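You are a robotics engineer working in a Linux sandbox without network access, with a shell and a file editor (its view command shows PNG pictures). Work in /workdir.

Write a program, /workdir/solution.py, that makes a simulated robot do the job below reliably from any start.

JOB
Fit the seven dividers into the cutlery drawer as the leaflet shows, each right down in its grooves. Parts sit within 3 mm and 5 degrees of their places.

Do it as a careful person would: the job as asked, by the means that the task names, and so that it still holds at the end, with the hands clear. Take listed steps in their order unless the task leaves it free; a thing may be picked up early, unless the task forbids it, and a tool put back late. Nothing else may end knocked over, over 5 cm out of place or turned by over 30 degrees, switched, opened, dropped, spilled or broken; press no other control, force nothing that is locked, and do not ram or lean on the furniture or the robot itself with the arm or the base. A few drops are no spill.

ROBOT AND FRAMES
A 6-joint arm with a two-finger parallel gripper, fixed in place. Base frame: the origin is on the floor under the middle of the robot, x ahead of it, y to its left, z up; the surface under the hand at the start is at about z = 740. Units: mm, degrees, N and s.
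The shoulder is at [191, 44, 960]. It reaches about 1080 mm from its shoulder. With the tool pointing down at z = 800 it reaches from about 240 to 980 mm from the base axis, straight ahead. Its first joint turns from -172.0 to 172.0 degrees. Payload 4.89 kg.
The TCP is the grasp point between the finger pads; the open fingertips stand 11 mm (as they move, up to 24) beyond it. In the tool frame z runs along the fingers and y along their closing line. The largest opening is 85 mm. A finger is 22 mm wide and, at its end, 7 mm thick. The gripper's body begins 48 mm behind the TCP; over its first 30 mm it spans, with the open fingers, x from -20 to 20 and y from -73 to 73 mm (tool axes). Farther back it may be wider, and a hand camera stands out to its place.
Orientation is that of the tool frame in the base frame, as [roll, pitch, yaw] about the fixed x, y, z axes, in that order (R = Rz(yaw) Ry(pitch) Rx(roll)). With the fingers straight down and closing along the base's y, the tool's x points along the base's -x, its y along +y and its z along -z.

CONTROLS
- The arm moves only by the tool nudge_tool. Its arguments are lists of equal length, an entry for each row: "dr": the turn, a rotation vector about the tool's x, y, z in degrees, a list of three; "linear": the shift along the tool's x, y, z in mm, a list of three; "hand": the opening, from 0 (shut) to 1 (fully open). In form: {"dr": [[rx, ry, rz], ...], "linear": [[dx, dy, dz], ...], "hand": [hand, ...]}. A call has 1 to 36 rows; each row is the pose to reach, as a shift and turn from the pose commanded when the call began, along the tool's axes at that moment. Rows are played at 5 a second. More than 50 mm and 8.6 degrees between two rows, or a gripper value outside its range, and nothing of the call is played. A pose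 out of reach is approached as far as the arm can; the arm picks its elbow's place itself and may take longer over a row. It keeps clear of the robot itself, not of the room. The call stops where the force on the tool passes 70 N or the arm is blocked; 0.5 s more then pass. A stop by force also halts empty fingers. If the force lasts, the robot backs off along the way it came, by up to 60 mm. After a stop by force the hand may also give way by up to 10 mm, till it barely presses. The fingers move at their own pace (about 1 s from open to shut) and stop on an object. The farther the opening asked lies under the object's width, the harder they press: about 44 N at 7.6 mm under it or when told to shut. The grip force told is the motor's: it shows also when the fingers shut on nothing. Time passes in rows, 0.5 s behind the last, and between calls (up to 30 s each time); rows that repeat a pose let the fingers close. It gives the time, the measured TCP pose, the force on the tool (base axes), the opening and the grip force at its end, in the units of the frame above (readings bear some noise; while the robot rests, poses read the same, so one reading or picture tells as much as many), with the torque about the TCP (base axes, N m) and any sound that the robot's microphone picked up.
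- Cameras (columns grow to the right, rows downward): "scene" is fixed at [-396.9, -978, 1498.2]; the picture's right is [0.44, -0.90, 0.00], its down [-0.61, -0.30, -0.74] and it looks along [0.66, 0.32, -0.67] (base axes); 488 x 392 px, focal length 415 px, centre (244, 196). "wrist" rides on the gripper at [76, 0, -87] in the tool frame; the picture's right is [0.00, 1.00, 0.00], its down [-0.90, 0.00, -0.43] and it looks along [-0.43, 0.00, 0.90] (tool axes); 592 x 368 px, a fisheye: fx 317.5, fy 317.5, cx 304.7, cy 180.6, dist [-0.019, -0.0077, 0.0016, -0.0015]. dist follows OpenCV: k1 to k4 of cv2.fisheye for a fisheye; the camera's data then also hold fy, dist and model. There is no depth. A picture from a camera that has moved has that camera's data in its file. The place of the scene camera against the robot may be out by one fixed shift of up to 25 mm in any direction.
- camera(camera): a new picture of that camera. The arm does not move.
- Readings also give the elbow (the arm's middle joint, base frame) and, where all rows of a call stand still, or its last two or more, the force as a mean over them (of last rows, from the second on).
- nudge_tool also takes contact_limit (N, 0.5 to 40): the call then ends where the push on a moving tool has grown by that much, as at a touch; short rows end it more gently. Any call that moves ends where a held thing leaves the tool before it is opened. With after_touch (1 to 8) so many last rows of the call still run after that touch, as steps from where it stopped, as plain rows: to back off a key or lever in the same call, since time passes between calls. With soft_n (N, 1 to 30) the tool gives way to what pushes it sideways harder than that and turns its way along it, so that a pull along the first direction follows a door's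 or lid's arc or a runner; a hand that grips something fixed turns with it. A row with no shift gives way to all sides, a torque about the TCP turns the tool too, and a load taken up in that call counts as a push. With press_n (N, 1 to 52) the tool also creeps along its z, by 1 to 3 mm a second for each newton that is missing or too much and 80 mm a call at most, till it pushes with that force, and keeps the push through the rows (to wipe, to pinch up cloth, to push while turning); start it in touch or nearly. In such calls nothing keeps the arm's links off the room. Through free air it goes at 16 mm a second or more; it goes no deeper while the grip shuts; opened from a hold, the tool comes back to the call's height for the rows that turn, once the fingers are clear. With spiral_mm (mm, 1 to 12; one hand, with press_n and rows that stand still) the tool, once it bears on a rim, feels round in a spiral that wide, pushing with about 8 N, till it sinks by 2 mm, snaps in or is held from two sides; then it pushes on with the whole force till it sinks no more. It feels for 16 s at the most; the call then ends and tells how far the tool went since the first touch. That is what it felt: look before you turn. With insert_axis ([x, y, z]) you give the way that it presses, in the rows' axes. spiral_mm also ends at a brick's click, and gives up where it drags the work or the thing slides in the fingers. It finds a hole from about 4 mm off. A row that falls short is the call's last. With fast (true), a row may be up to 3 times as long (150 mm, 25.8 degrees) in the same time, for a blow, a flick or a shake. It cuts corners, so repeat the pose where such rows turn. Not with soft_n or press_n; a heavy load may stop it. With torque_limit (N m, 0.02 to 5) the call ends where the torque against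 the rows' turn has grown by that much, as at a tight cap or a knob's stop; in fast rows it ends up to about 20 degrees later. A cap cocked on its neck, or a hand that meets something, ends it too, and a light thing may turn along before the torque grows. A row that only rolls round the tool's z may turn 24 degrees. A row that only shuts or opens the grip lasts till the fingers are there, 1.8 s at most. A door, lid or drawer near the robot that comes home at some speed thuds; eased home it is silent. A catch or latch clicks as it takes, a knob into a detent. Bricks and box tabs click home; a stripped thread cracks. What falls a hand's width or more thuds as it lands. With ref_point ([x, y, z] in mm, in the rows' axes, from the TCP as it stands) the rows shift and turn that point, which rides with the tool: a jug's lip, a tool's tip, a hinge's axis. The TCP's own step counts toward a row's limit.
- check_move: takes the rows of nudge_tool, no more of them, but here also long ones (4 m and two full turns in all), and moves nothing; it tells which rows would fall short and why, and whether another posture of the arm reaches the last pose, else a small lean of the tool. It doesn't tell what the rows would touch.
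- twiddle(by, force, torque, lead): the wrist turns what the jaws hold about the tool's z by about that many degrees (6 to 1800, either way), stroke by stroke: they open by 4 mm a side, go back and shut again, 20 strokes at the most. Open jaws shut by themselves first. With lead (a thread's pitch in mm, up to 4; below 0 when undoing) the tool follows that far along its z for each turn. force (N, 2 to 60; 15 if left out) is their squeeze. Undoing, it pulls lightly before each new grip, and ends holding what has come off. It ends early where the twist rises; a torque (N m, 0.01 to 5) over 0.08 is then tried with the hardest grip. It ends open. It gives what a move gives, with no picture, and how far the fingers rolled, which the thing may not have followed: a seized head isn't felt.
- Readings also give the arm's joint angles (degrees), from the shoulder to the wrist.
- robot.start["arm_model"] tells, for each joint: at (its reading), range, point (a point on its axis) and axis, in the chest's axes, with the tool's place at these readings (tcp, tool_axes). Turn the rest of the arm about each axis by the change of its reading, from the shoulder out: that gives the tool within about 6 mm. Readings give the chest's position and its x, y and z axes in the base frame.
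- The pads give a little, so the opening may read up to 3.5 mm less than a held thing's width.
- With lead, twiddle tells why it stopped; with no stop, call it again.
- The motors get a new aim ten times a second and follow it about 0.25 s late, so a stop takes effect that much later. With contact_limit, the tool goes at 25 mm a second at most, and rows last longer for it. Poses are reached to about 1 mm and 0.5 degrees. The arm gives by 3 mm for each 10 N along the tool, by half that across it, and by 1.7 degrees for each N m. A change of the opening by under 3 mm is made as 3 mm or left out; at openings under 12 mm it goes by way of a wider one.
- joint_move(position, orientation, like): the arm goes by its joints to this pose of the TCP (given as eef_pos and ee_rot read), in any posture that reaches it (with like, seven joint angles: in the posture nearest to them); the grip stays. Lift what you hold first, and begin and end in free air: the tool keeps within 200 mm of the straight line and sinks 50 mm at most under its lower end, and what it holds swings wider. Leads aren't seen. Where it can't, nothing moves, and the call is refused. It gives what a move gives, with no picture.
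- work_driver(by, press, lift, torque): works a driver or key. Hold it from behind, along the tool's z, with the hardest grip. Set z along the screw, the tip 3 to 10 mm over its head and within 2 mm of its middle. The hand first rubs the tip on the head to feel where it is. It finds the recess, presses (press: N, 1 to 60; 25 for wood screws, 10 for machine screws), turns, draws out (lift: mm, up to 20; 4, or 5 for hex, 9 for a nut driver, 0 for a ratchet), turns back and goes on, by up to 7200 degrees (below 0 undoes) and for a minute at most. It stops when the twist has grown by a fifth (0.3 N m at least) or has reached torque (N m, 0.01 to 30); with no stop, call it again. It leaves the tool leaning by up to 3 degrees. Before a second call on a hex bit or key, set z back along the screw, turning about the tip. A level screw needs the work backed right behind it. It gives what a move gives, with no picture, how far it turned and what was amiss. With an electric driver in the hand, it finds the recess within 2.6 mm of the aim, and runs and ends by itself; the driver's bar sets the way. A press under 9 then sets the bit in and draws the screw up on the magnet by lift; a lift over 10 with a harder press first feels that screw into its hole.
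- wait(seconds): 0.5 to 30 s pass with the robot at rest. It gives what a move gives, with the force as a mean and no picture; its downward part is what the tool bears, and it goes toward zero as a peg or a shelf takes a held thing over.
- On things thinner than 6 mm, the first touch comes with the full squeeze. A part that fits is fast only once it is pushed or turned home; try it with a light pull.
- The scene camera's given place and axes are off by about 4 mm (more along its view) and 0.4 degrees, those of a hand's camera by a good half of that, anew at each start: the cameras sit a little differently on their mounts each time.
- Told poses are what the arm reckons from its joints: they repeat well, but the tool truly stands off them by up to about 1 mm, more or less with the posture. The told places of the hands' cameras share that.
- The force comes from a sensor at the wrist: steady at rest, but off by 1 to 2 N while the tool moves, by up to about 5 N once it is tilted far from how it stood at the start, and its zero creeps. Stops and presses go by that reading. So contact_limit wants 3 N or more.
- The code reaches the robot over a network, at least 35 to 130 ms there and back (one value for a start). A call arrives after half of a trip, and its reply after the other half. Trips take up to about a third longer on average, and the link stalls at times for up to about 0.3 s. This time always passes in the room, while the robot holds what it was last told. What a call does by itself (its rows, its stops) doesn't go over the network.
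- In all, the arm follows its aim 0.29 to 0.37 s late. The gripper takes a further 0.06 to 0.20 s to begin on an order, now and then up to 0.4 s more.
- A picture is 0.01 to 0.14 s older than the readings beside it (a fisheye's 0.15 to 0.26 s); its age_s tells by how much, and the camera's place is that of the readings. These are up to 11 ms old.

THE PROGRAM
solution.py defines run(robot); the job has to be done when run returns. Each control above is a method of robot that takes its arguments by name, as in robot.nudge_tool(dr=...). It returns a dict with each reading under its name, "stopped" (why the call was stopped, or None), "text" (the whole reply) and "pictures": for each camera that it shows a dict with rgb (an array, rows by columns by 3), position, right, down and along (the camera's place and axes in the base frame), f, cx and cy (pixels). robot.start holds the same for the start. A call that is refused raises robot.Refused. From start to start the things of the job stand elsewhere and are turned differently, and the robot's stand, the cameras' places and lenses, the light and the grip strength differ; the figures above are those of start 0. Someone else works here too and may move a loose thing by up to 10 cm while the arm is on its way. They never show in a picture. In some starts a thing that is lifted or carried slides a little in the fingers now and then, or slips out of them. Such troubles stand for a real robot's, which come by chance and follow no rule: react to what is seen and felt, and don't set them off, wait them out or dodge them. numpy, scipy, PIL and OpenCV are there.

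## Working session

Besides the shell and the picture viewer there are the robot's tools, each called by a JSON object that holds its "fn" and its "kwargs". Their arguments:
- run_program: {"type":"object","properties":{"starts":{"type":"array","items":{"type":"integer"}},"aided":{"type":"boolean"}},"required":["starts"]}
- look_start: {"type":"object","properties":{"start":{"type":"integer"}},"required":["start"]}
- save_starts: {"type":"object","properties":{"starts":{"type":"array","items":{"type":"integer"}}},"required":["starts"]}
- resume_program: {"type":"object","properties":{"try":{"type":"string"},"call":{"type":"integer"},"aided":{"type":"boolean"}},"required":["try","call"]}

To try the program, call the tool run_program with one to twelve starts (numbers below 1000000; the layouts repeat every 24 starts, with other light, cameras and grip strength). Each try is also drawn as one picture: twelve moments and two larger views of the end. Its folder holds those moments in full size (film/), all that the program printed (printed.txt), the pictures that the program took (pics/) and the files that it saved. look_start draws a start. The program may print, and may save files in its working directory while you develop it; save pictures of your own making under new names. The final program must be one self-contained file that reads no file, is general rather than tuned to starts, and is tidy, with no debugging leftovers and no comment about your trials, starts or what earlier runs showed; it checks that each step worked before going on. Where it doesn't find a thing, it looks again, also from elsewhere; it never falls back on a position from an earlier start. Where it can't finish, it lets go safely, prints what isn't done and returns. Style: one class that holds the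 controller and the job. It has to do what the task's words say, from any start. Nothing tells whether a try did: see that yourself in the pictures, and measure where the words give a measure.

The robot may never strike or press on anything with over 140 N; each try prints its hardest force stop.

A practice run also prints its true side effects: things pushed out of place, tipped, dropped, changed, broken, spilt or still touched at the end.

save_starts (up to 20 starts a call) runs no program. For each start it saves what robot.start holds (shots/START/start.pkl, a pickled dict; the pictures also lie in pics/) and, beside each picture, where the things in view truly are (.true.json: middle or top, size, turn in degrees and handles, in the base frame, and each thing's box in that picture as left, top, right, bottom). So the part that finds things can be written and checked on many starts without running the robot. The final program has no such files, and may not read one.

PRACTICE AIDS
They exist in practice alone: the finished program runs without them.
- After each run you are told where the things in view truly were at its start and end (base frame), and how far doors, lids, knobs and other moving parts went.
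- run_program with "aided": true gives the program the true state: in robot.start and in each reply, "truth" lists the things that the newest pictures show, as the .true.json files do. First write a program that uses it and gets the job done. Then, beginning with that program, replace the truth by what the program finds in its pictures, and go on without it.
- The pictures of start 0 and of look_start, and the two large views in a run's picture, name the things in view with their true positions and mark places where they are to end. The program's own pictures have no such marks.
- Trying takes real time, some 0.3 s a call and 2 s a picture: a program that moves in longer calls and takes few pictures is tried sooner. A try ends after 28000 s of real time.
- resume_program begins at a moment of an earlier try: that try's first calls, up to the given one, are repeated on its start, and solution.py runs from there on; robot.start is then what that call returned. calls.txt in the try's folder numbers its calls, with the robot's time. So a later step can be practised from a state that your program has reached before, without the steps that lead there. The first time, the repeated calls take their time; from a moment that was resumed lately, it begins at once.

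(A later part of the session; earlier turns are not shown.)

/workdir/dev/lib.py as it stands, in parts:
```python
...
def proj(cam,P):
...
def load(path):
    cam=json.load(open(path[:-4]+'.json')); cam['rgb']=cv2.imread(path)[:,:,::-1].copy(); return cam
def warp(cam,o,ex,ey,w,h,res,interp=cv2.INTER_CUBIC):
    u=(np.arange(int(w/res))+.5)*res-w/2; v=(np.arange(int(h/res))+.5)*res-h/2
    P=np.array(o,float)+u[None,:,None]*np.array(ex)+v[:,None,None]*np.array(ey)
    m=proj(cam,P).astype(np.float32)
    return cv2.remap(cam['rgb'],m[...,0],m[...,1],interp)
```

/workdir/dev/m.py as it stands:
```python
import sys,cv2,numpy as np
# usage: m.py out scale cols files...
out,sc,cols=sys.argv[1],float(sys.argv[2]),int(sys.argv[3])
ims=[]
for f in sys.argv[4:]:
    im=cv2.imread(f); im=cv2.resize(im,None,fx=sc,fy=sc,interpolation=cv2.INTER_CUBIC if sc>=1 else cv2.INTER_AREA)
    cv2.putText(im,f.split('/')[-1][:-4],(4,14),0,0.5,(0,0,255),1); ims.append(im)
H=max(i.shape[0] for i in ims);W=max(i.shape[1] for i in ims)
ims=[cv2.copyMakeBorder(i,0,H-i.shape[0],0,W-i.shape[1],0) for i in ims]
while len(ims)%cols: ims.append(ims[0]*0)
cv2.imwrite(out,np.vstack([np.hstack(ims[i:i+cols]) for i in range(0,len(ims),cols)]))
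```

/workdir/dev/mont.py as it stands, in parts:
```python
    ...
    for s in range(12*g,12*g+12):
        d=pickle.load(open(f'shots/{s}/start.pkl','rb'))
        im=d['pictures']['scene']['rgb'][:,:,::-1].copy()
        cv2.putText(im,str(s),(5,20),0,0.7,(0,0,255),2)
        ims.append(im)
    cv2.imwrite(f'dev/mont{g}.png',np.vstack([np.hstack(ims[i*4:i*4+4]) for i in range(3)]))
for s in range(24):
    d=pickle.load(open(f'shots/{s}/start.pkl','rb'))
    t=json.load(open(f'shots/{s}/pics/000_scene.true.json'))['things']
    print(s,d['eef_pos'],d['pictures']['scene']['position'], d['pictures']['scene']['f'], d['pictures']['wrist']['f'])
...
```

View /workdir/dev/a.png

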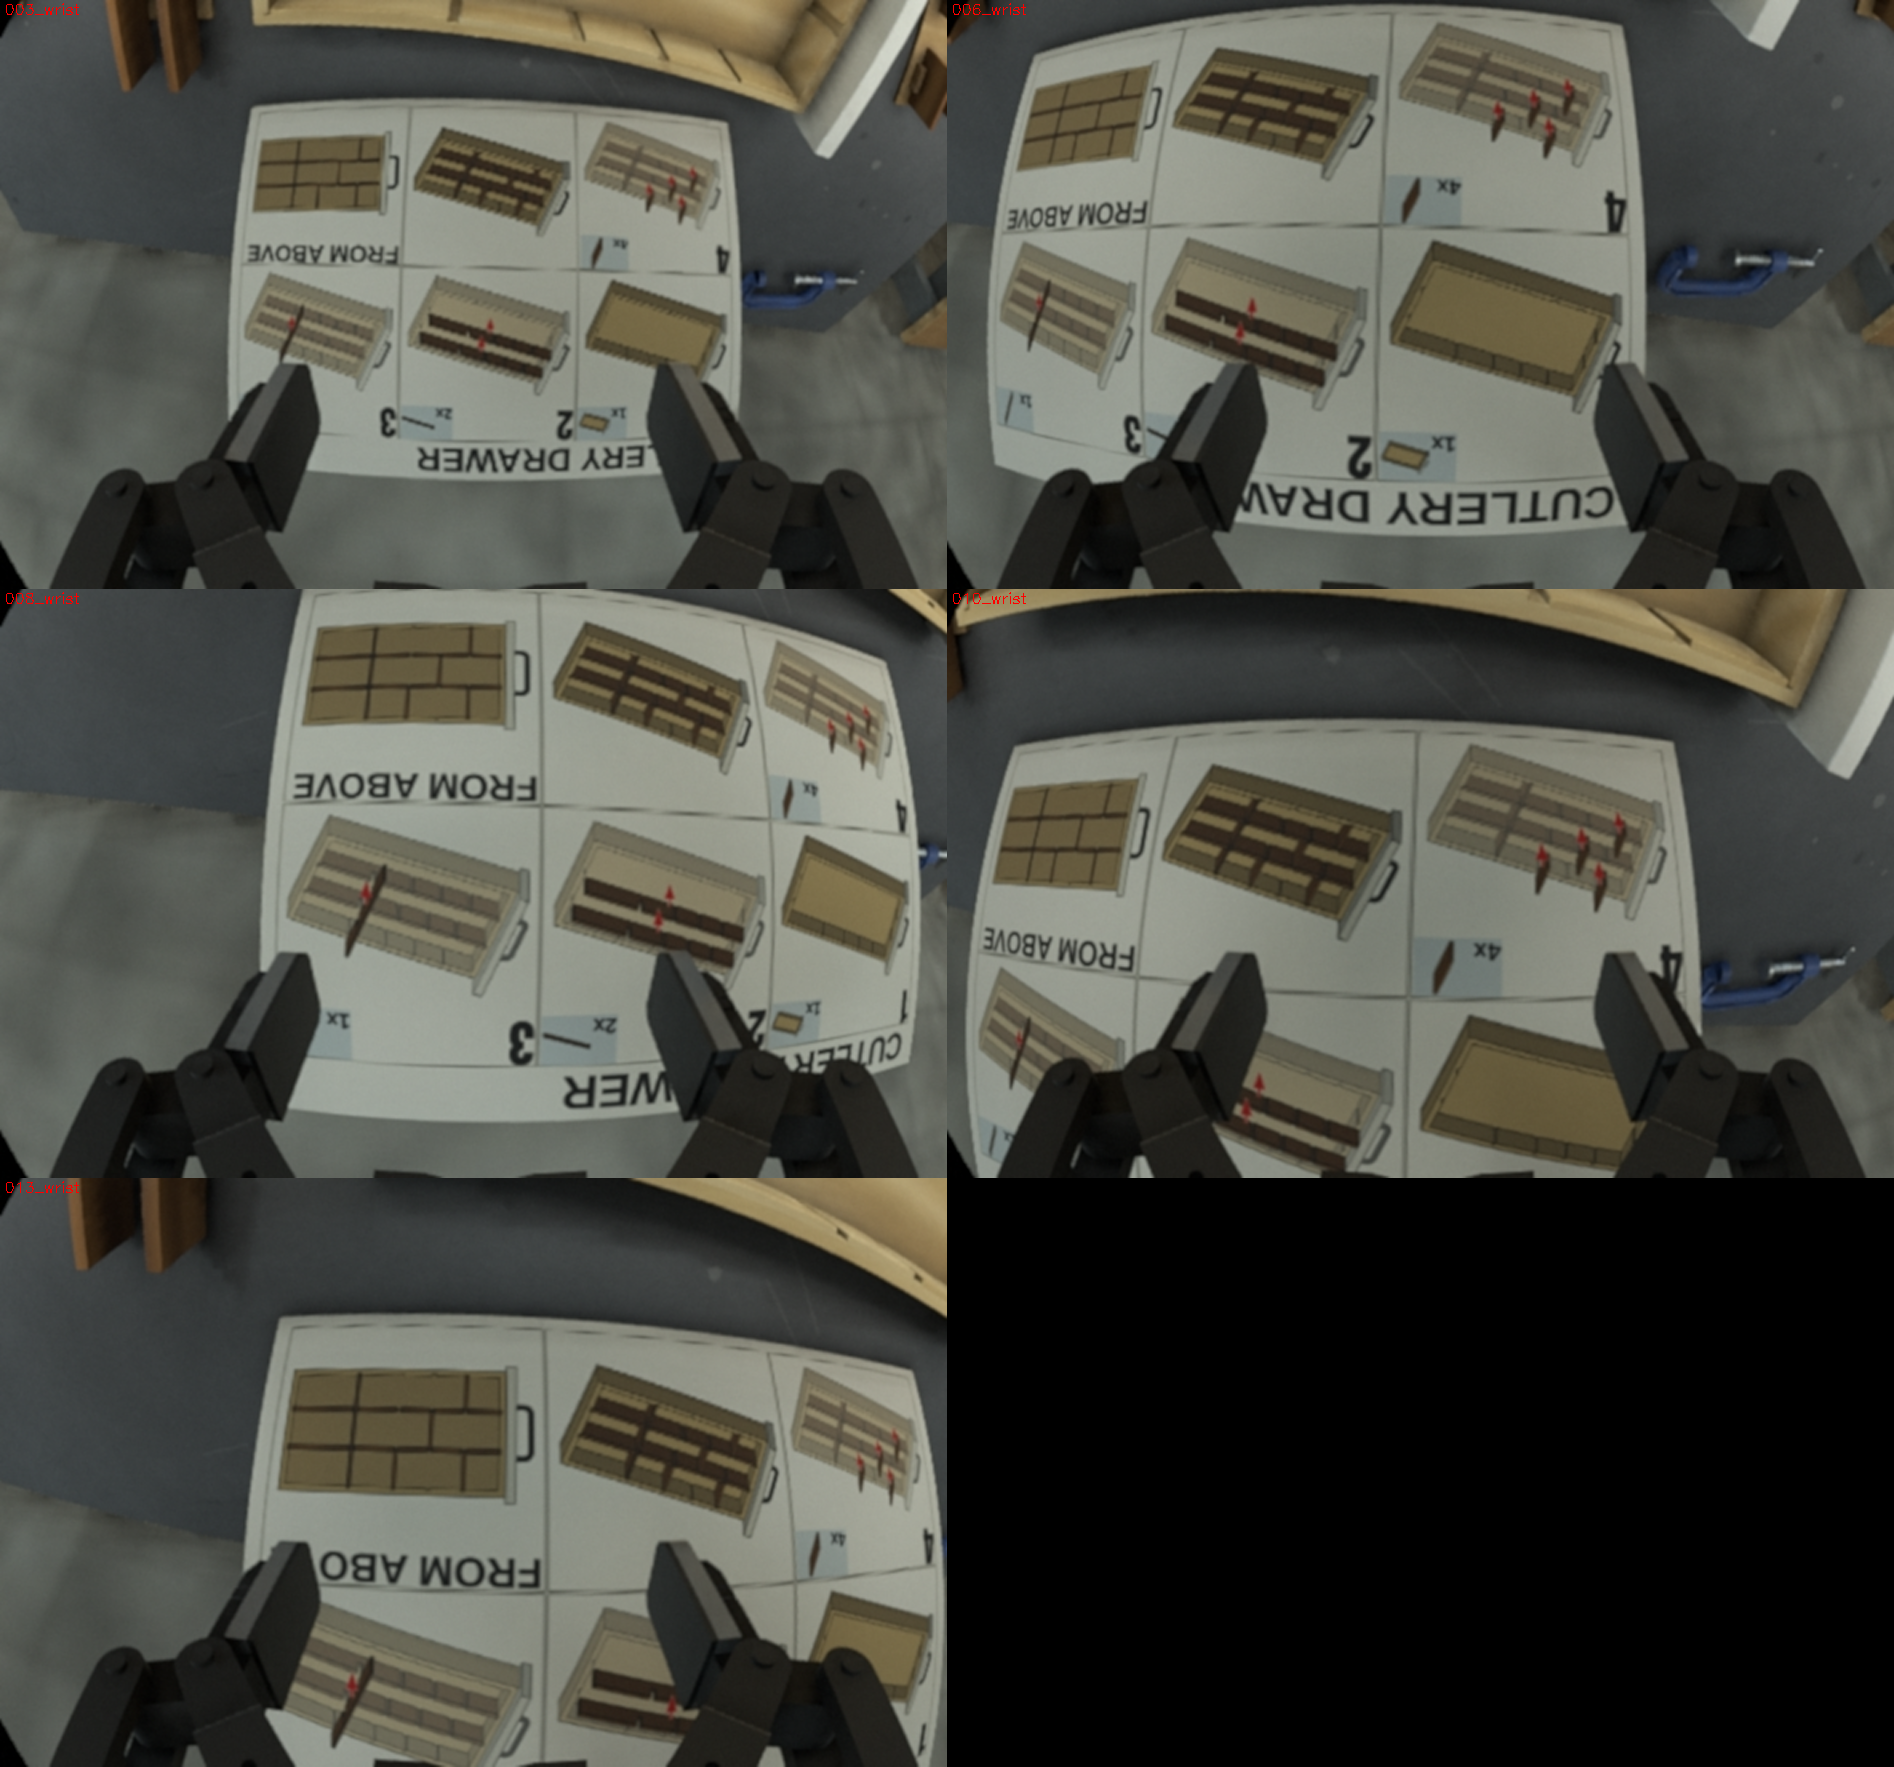

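View /workdir/dev/b.png

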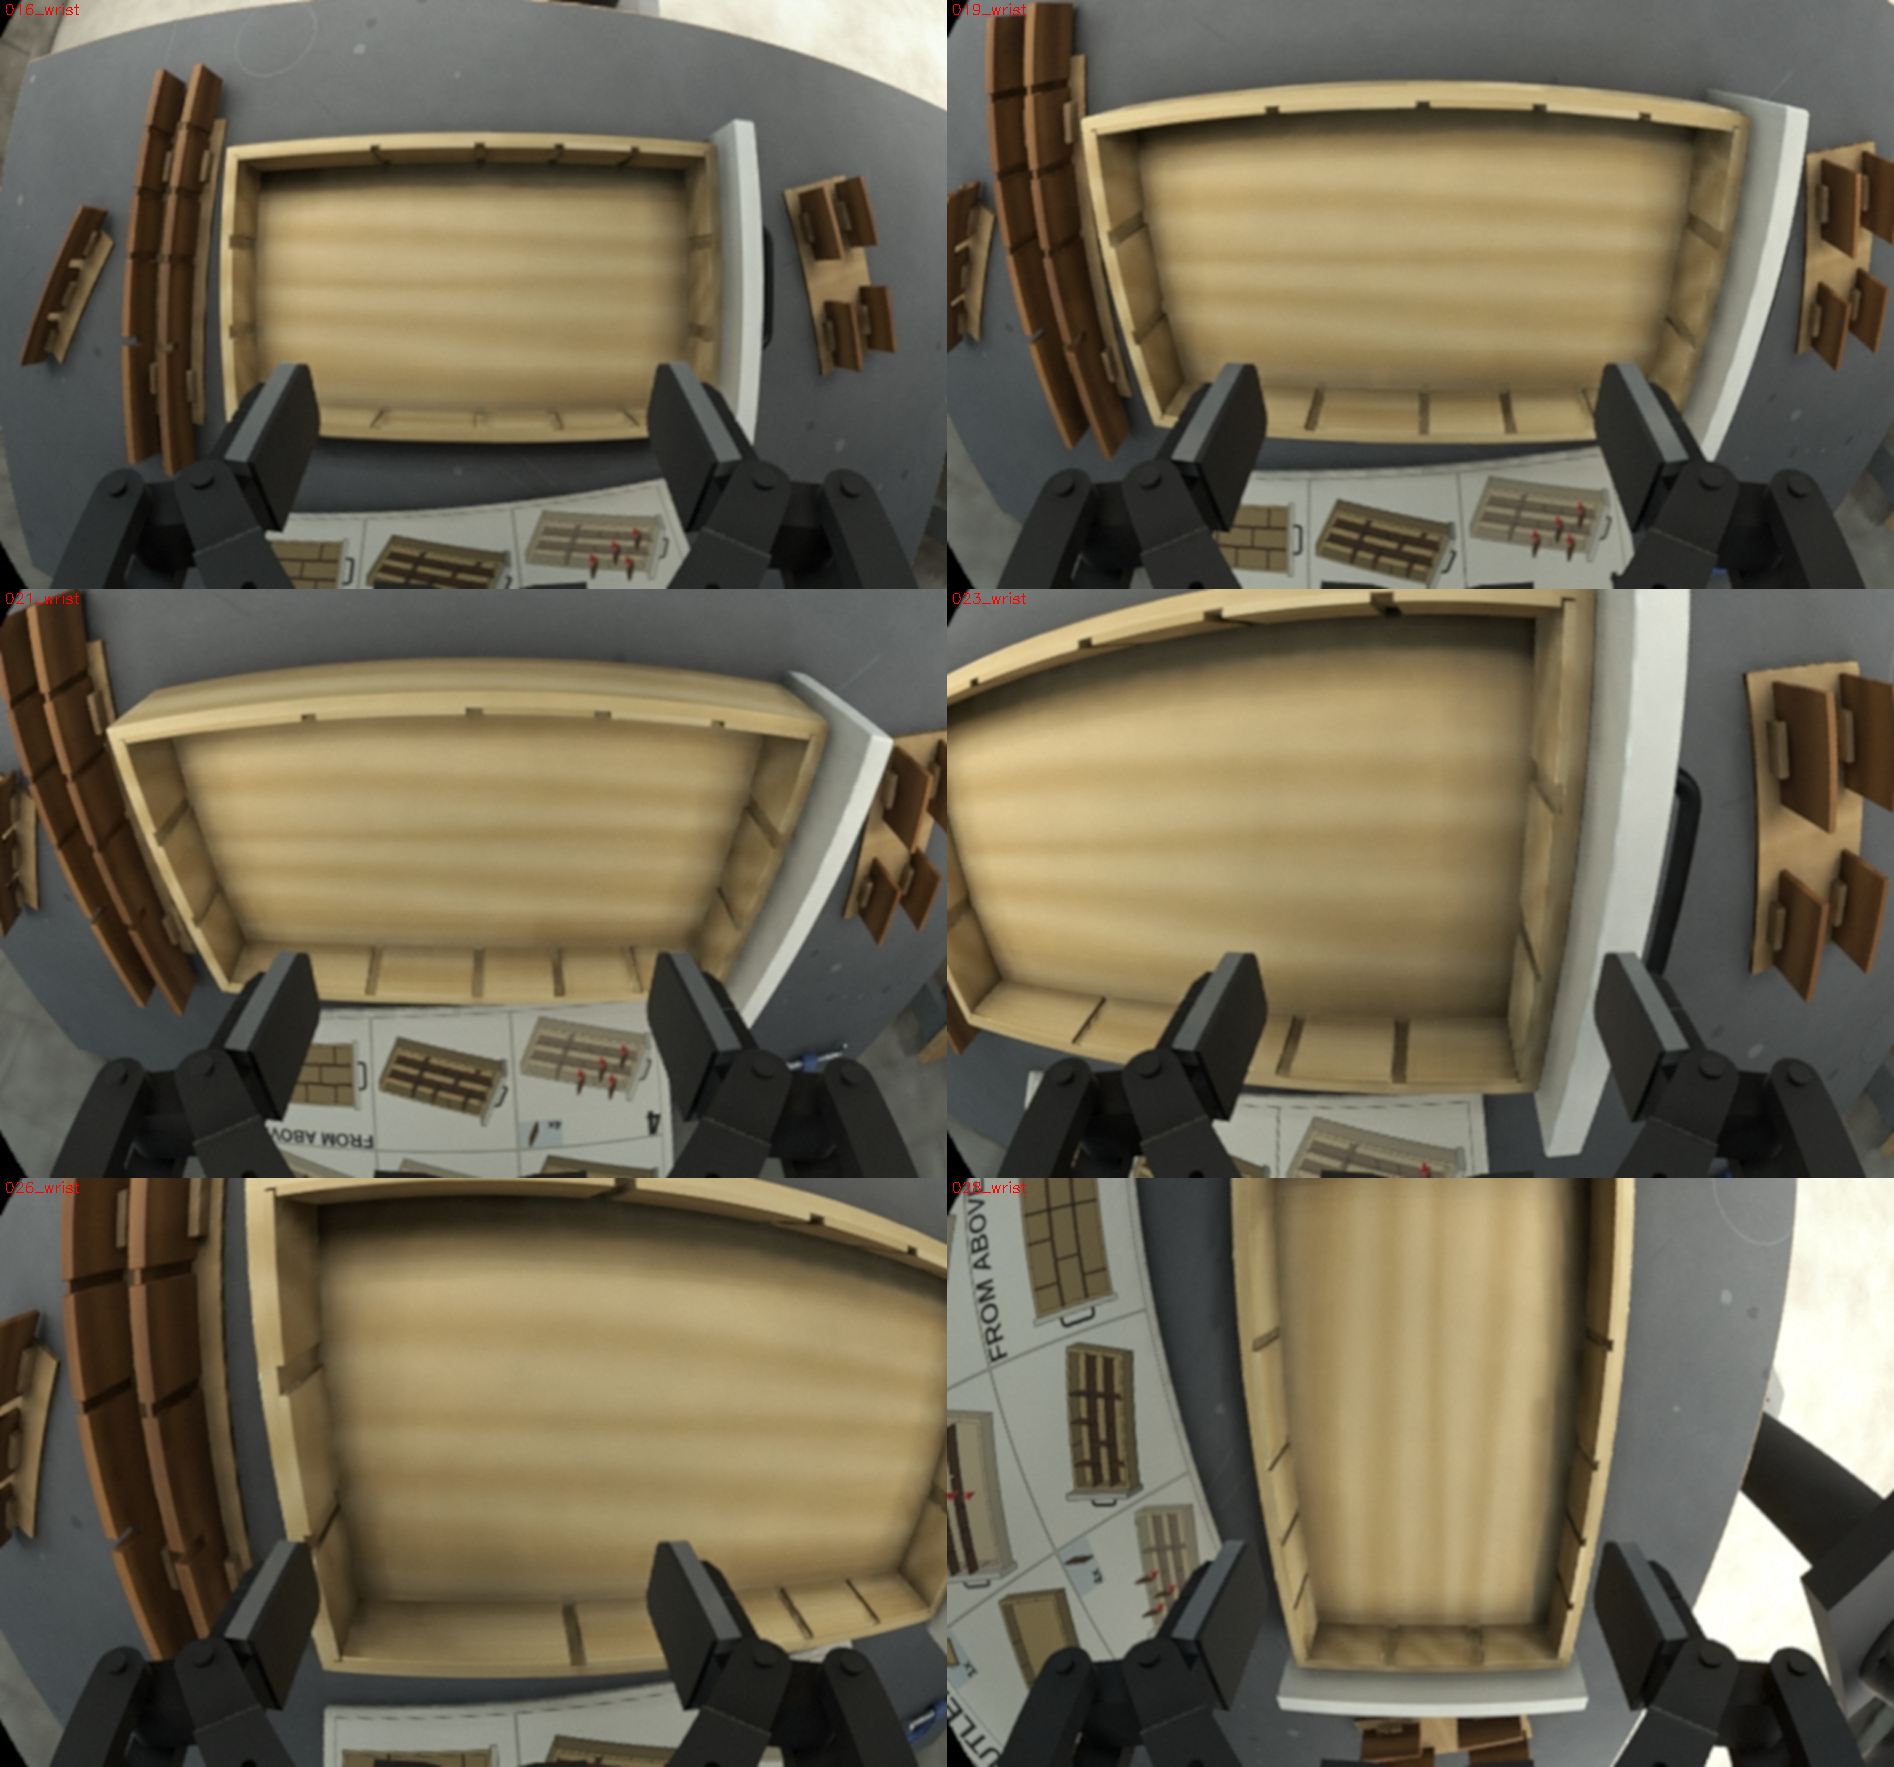

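View /workdir/dev/c.png

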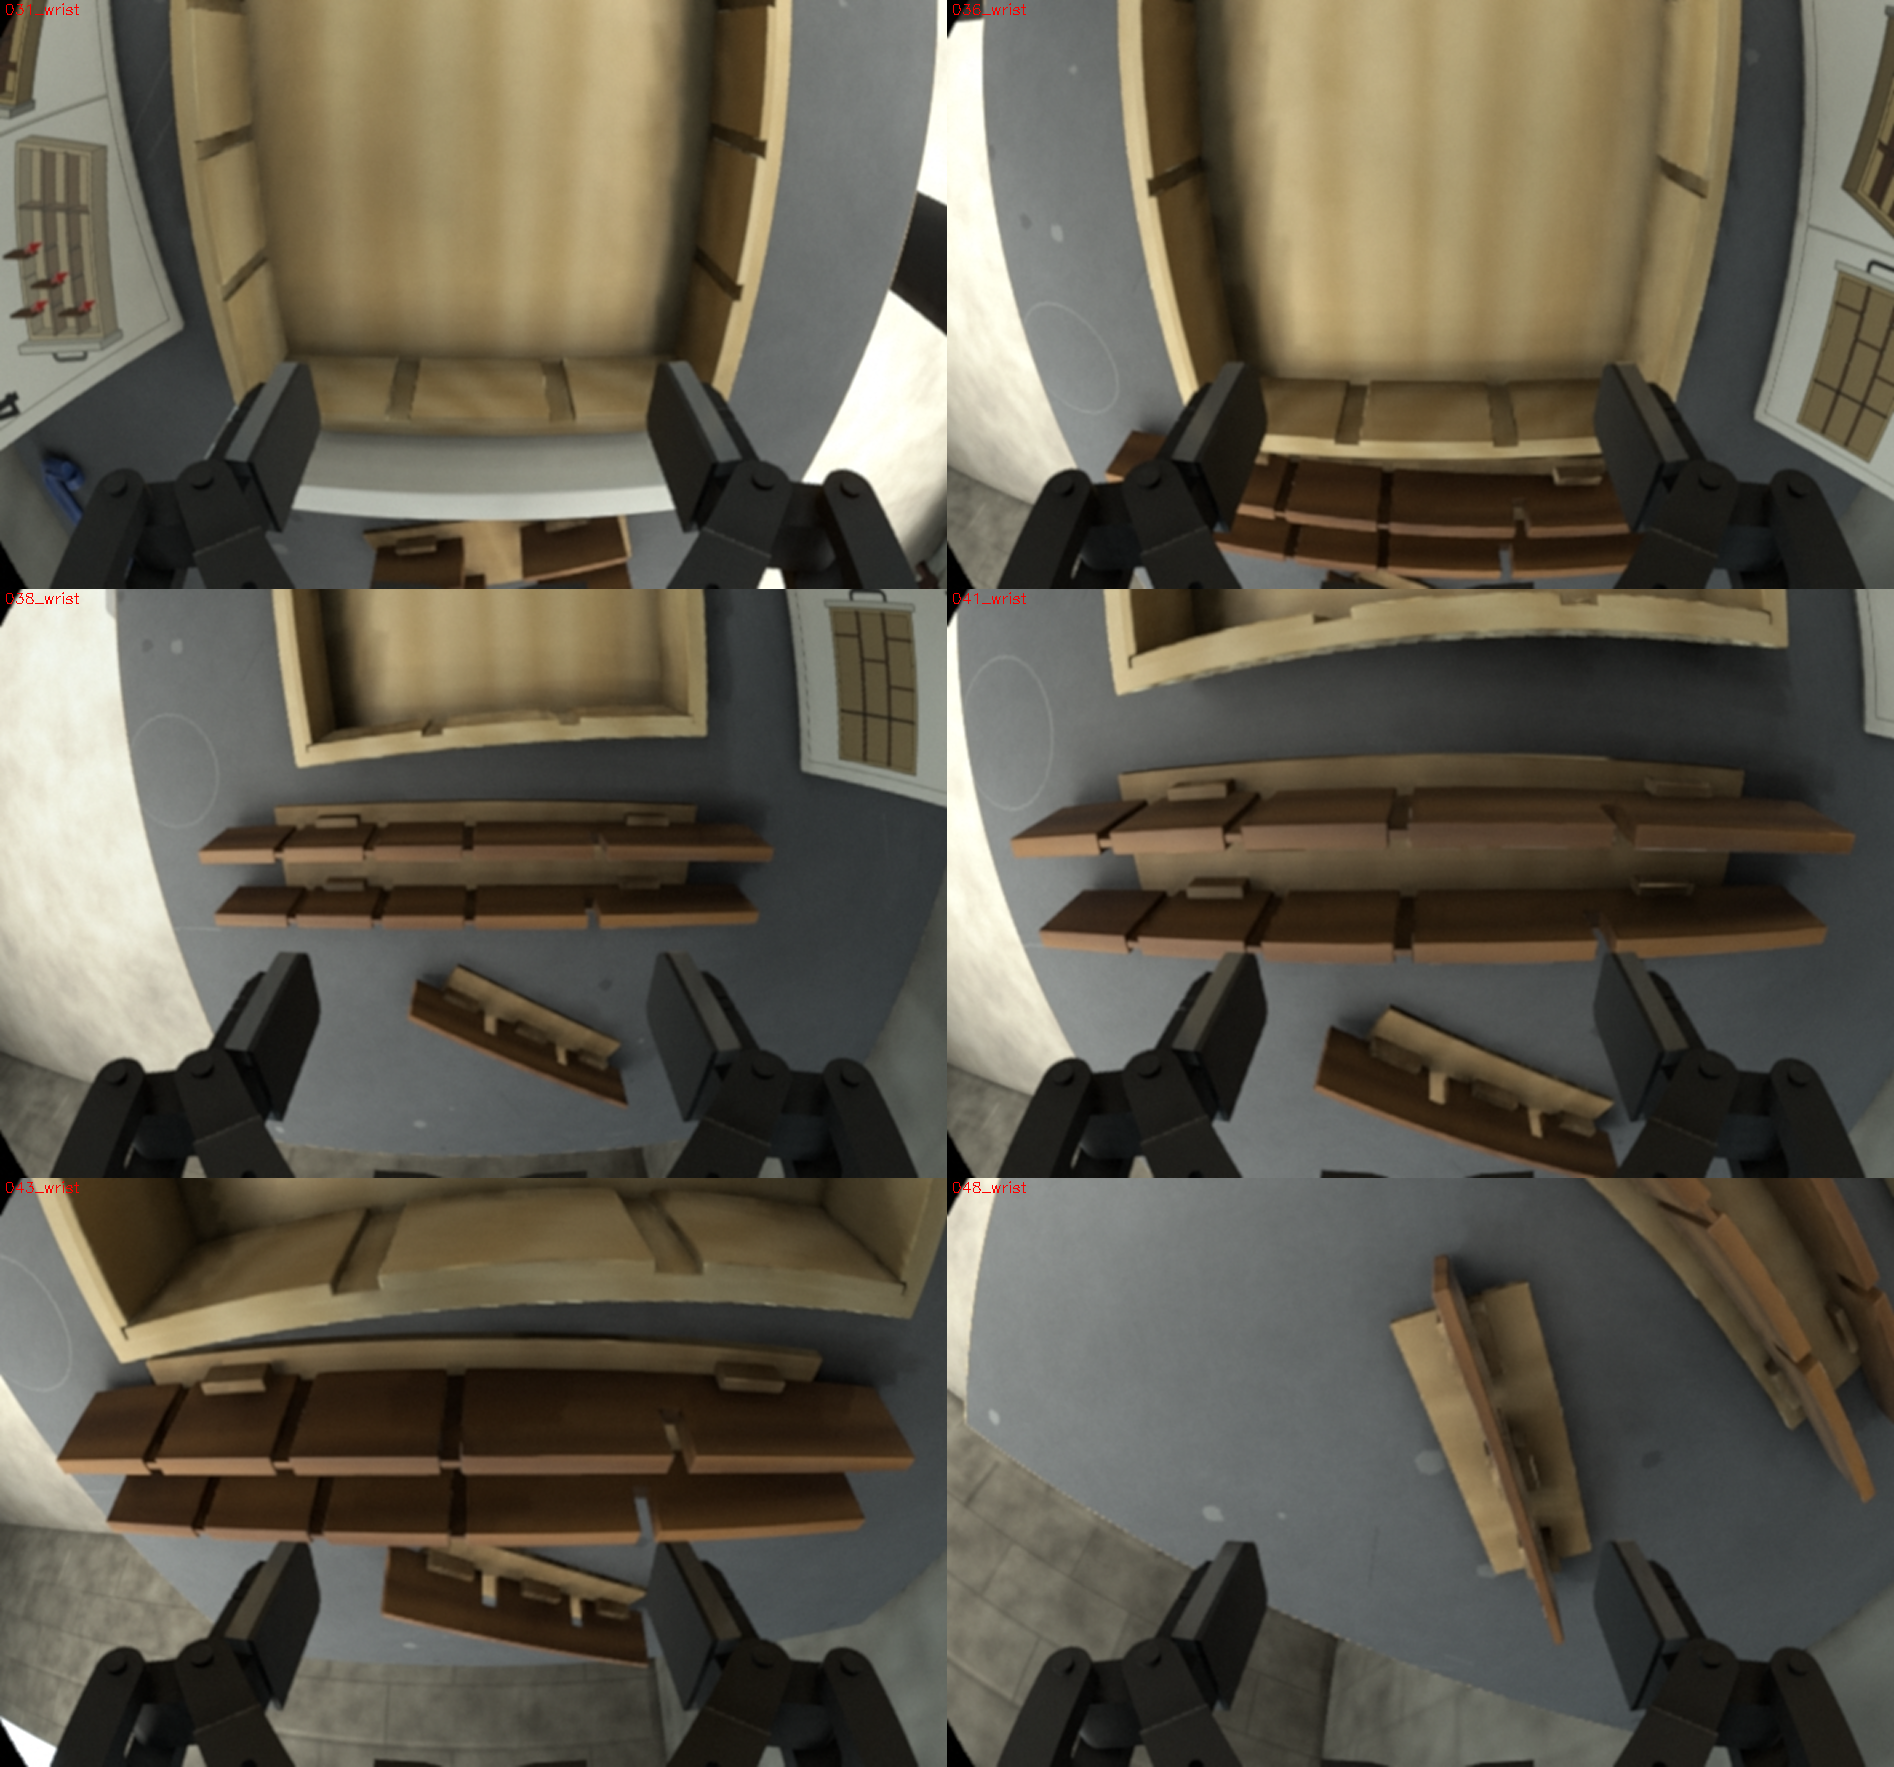

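```bash
cd /workdir; cat > dev/leaf.py <<'E'
import sys; sys.path.insert(0,'dev')
from lib import *
ims=[]
for s in range(24):
    c=pickle.load(open(f'shots/{s}/start.pkl','rb'))['pictures']['scene']
    im=c['rgb']
    # rough corner search by largest bright neutral blob with much inner texture
    g=cv2.cvtColor(im,cv2.COLOR_RGB2GRAY)
    t=json.load(open(f'shots/{s}/pics/000_scene.true.json'))['things']
    d=np.array(t[0]['centre']); L=t[1]; a=np.radians(L['yaw'])
    u=np.array([np.cos(a),np.sin(a),0])
    p=proj(c,d+u*290+[0,0,80])
    x,y=int(p[0]),int(p[1])
    big=cv2.copyMakeBorder(im,200,200,200,200,0)[y+100:y+300,x+100:x+300]
    big=cv2.resize(big,None,fx=2.4,fy=2.4,interpolation=cv2.INTER_CUBIC)[:,:,::-1].copy()
    cv2.putText(big,str(s),(5,20),0,0.7,(0,0,255),2); ims.append(big)
for g in range(2):
    cv2.imwrite(f'dev/mont{g}.png',np.vstack([np.hstack(ims[g*12+i*4:g*12+i*4+4]) for i in range(3)]))
E
python3 dev/leaf.py
```

```text
(no output)
```

View /workdir/dev/mont0.png

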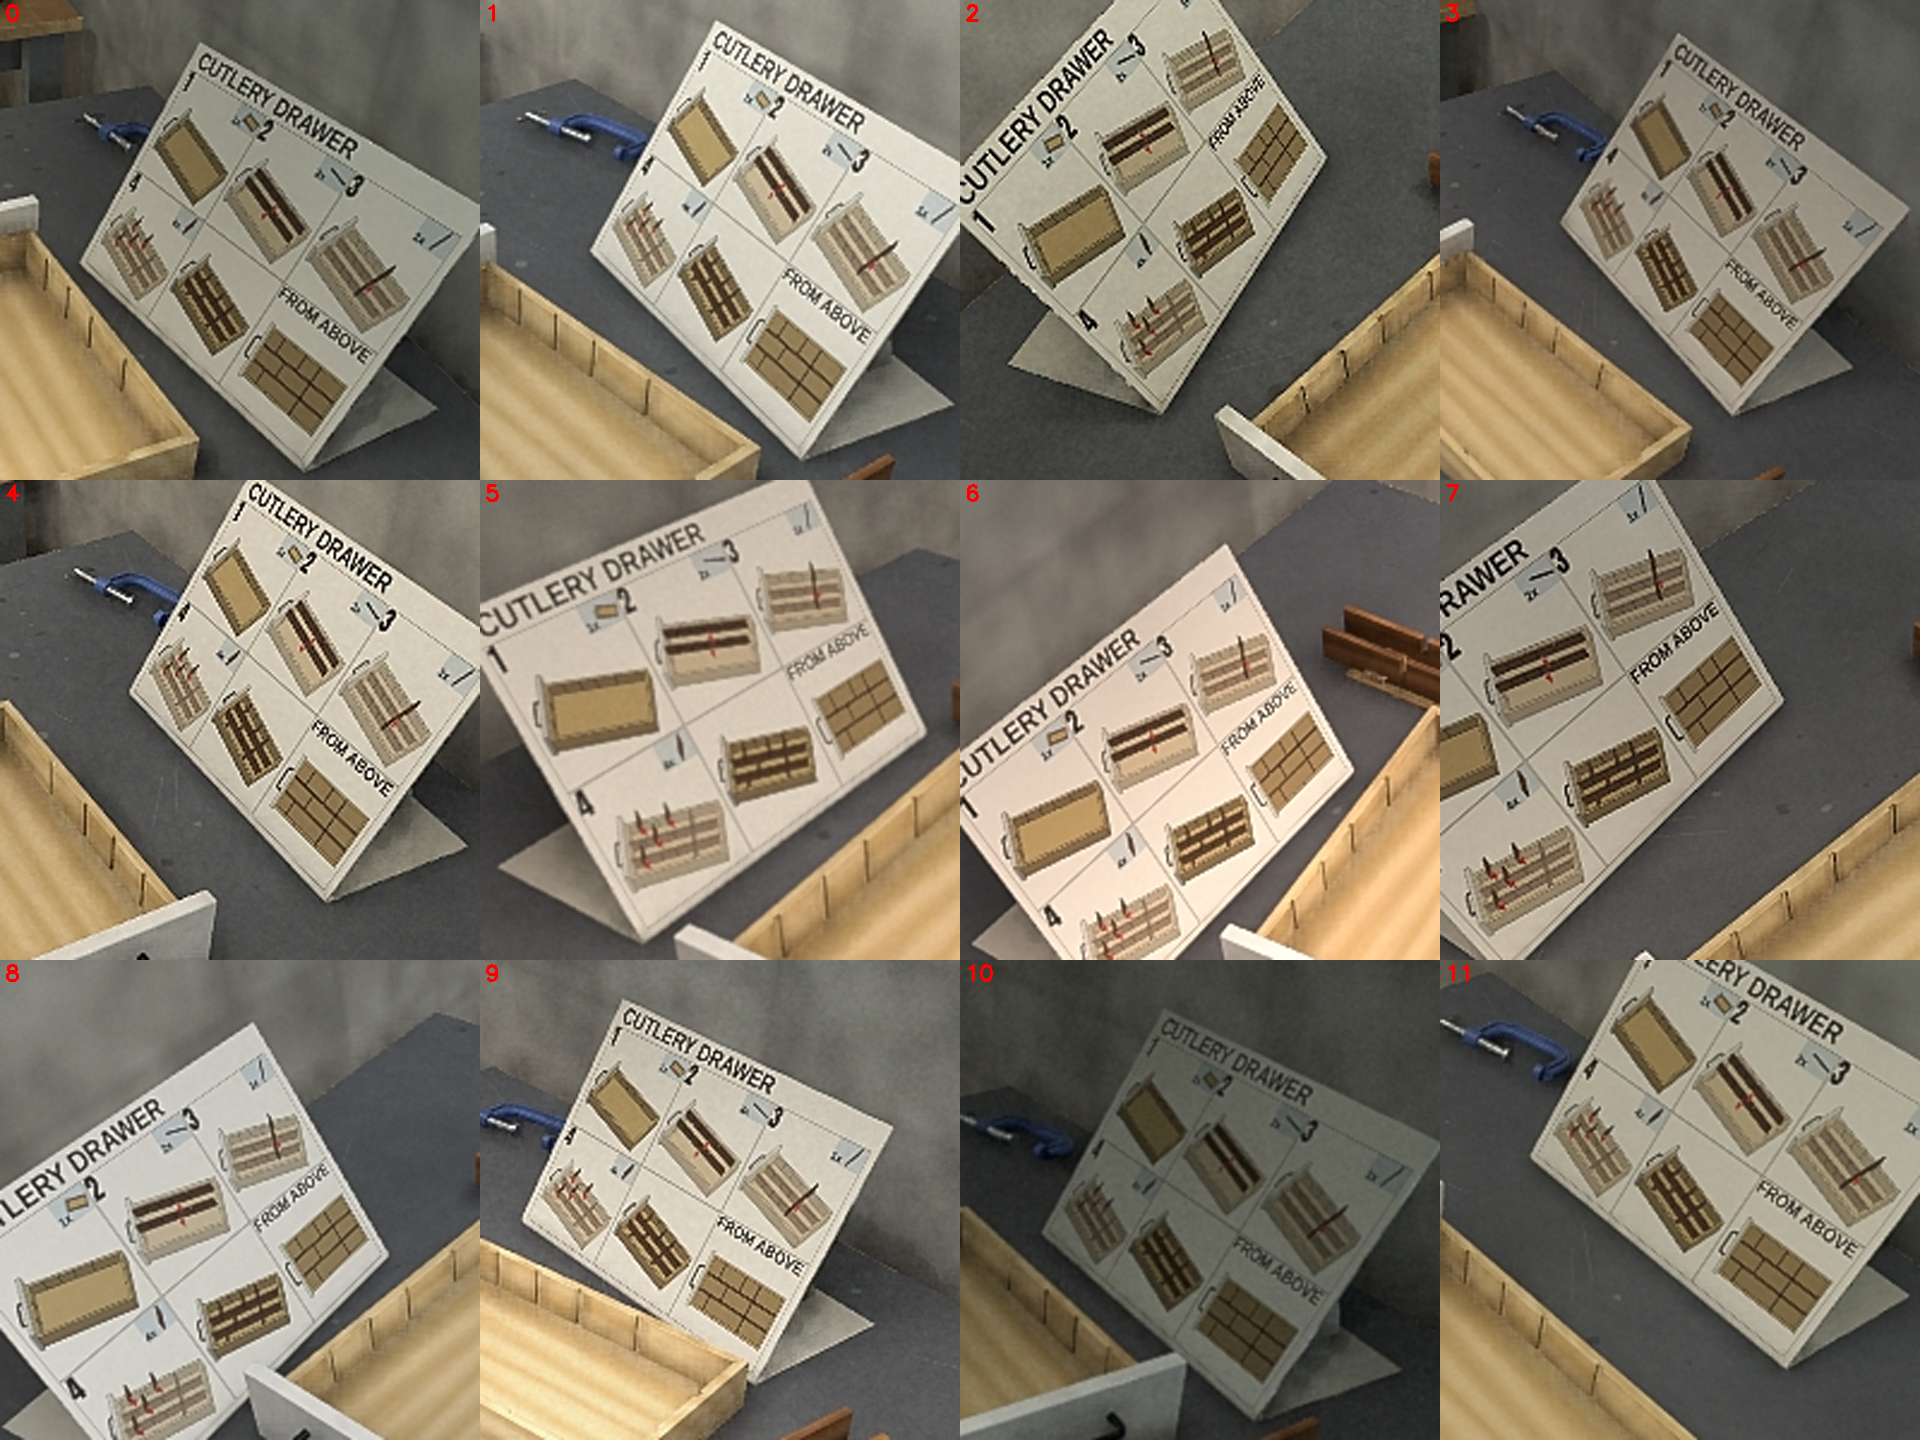

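View /workdir/dev/mont1.png

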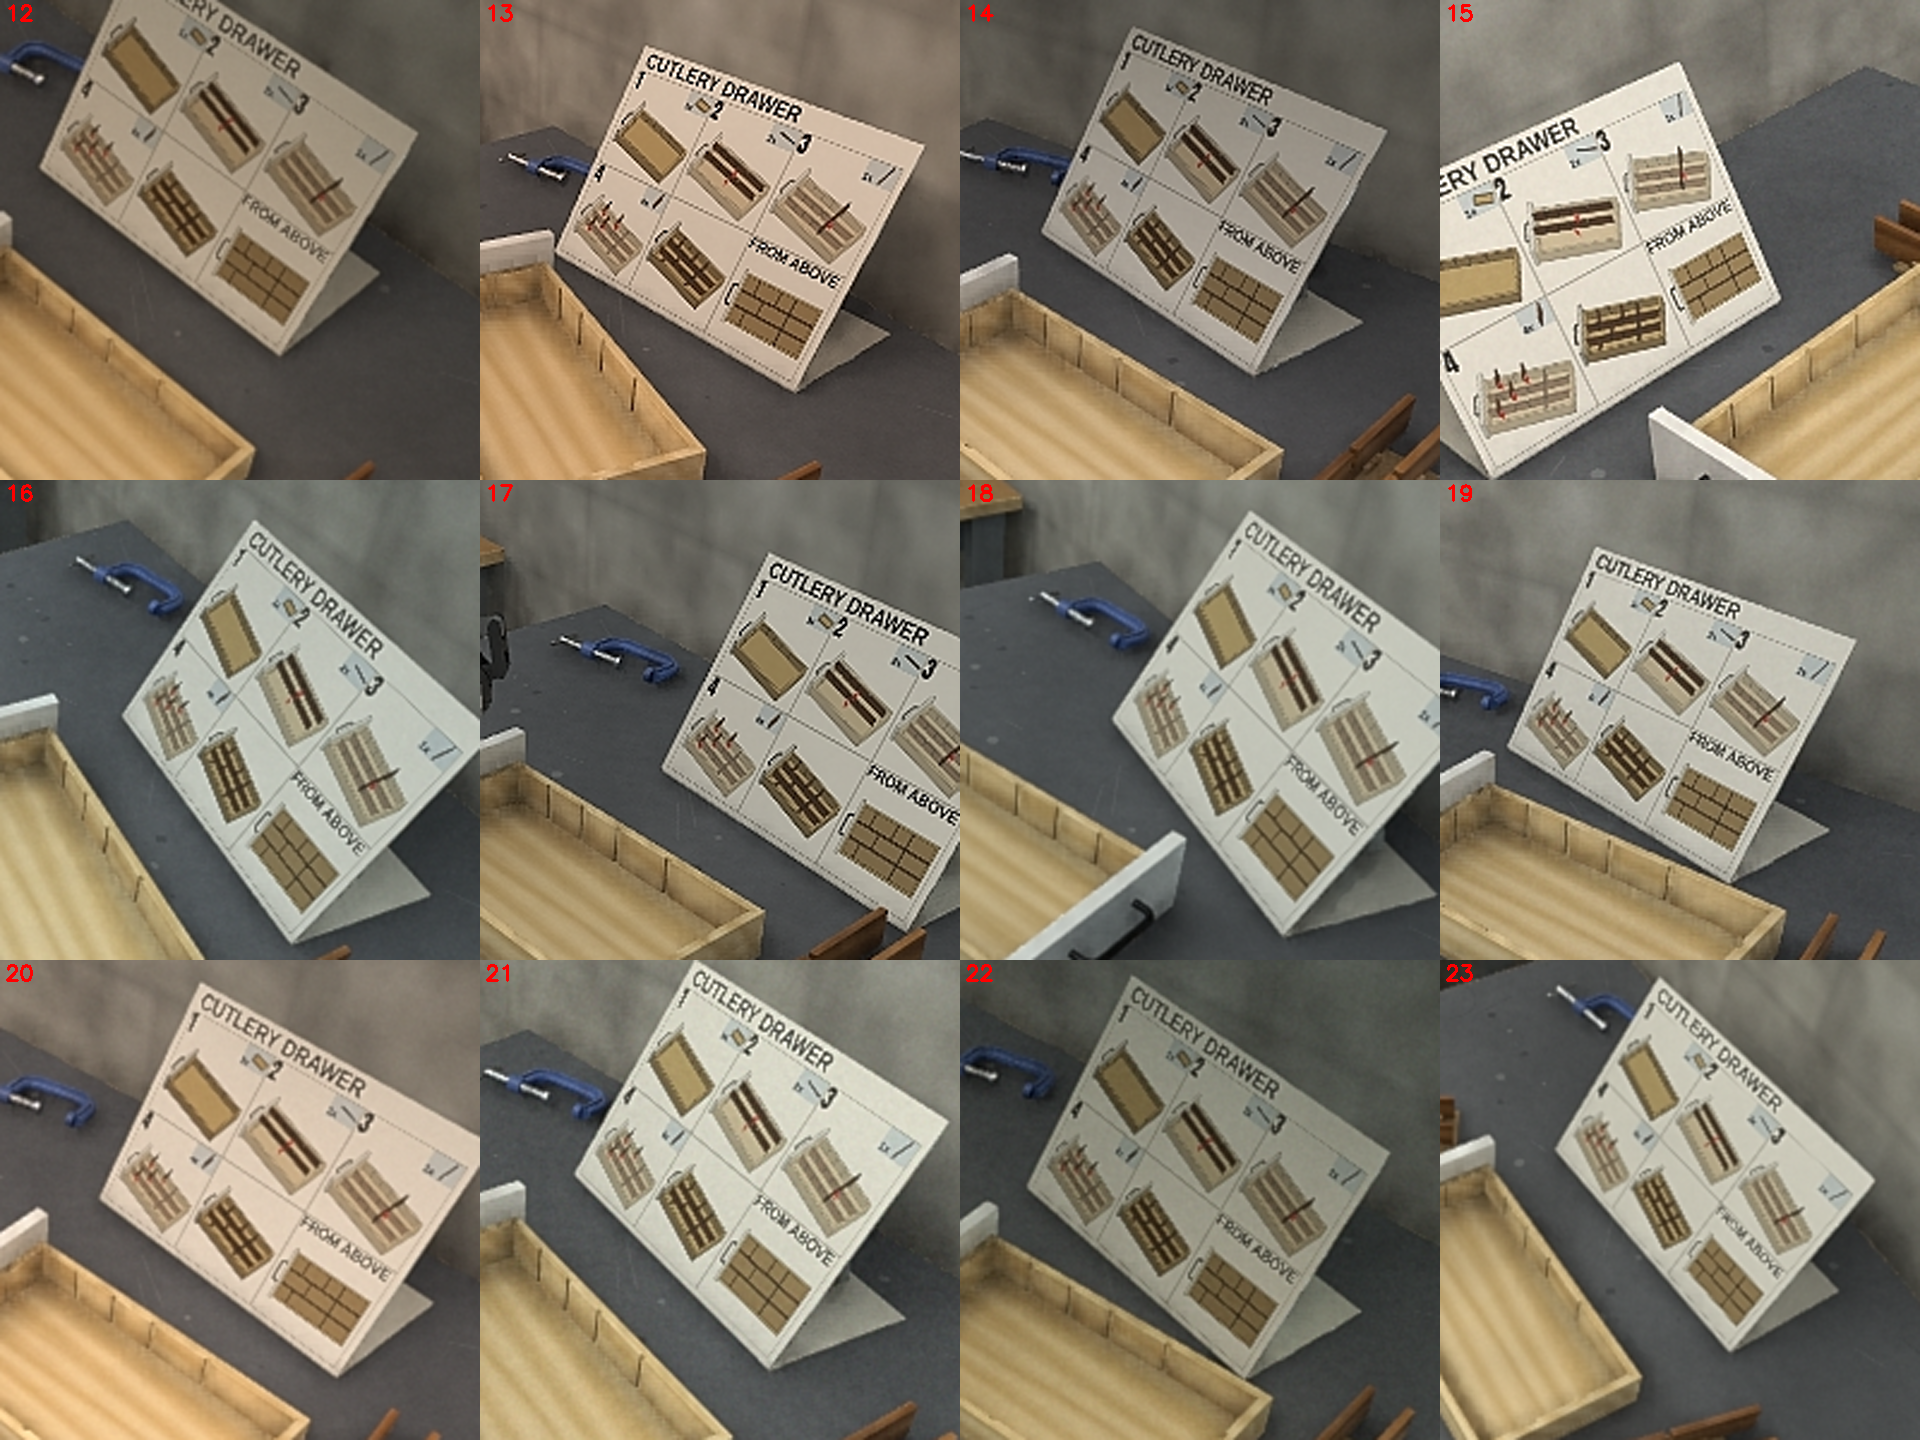

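```bash
cd /workdir; cat > dev/rect.py <<'E'
import sys; sys.path.insert(0,'dev')
from lib import *
a=np.radians(-131.2); ex=np.array([np.cos(a),np.sin(a),0]); ey=np.array([-ex[1],ex[0],0])
o=np.array([372,-602,0.])
def grid(im,w,h,res):
    im=im[:,:,::-1].copy()
    for x in range(-int(w/2)//20*20+20,int(w/2),20):
        u=int((x+w/2)/res); cv2.line(im,(u,0),(u,8),(0,0,255)); cv2.putText(im,str(x),(u-12,20),0,0.35,(0,0,255))
    for y in range(-int(h/2)//20*20+20,int(h/2),20):
        v=int((y+h/2)/res); cv2.line(im,(0,v),(8,v),(0,0,255)); cv2.putText(im,str(y),(10,v+4),0,0.35,(0,0,255))
    return im
if __name__=='__main__':
  P='runs/004_start0/pics/%03d_wrist.png'
  for z in (790,795,800,805):
    ims=[warp(load(P%i),o+[0,0,z],ex,-ey,500,300,0.5).astype(float) for i in (16,19,21,23,26,28,31,34,36)]
    cv2.imwrite(f'dev/z{z}.png',grid(((ims[0]+ims[2]+ims[5]+ims[7])/4).astype(np.uint8),500,300,0.5))
E
python3 dev/rect.py; python3 dev/m.py dev/a.png 1 2 dev/z790.png dev/z795.png dev/z800.png dev/z805.png
```

```text
(no output)
```

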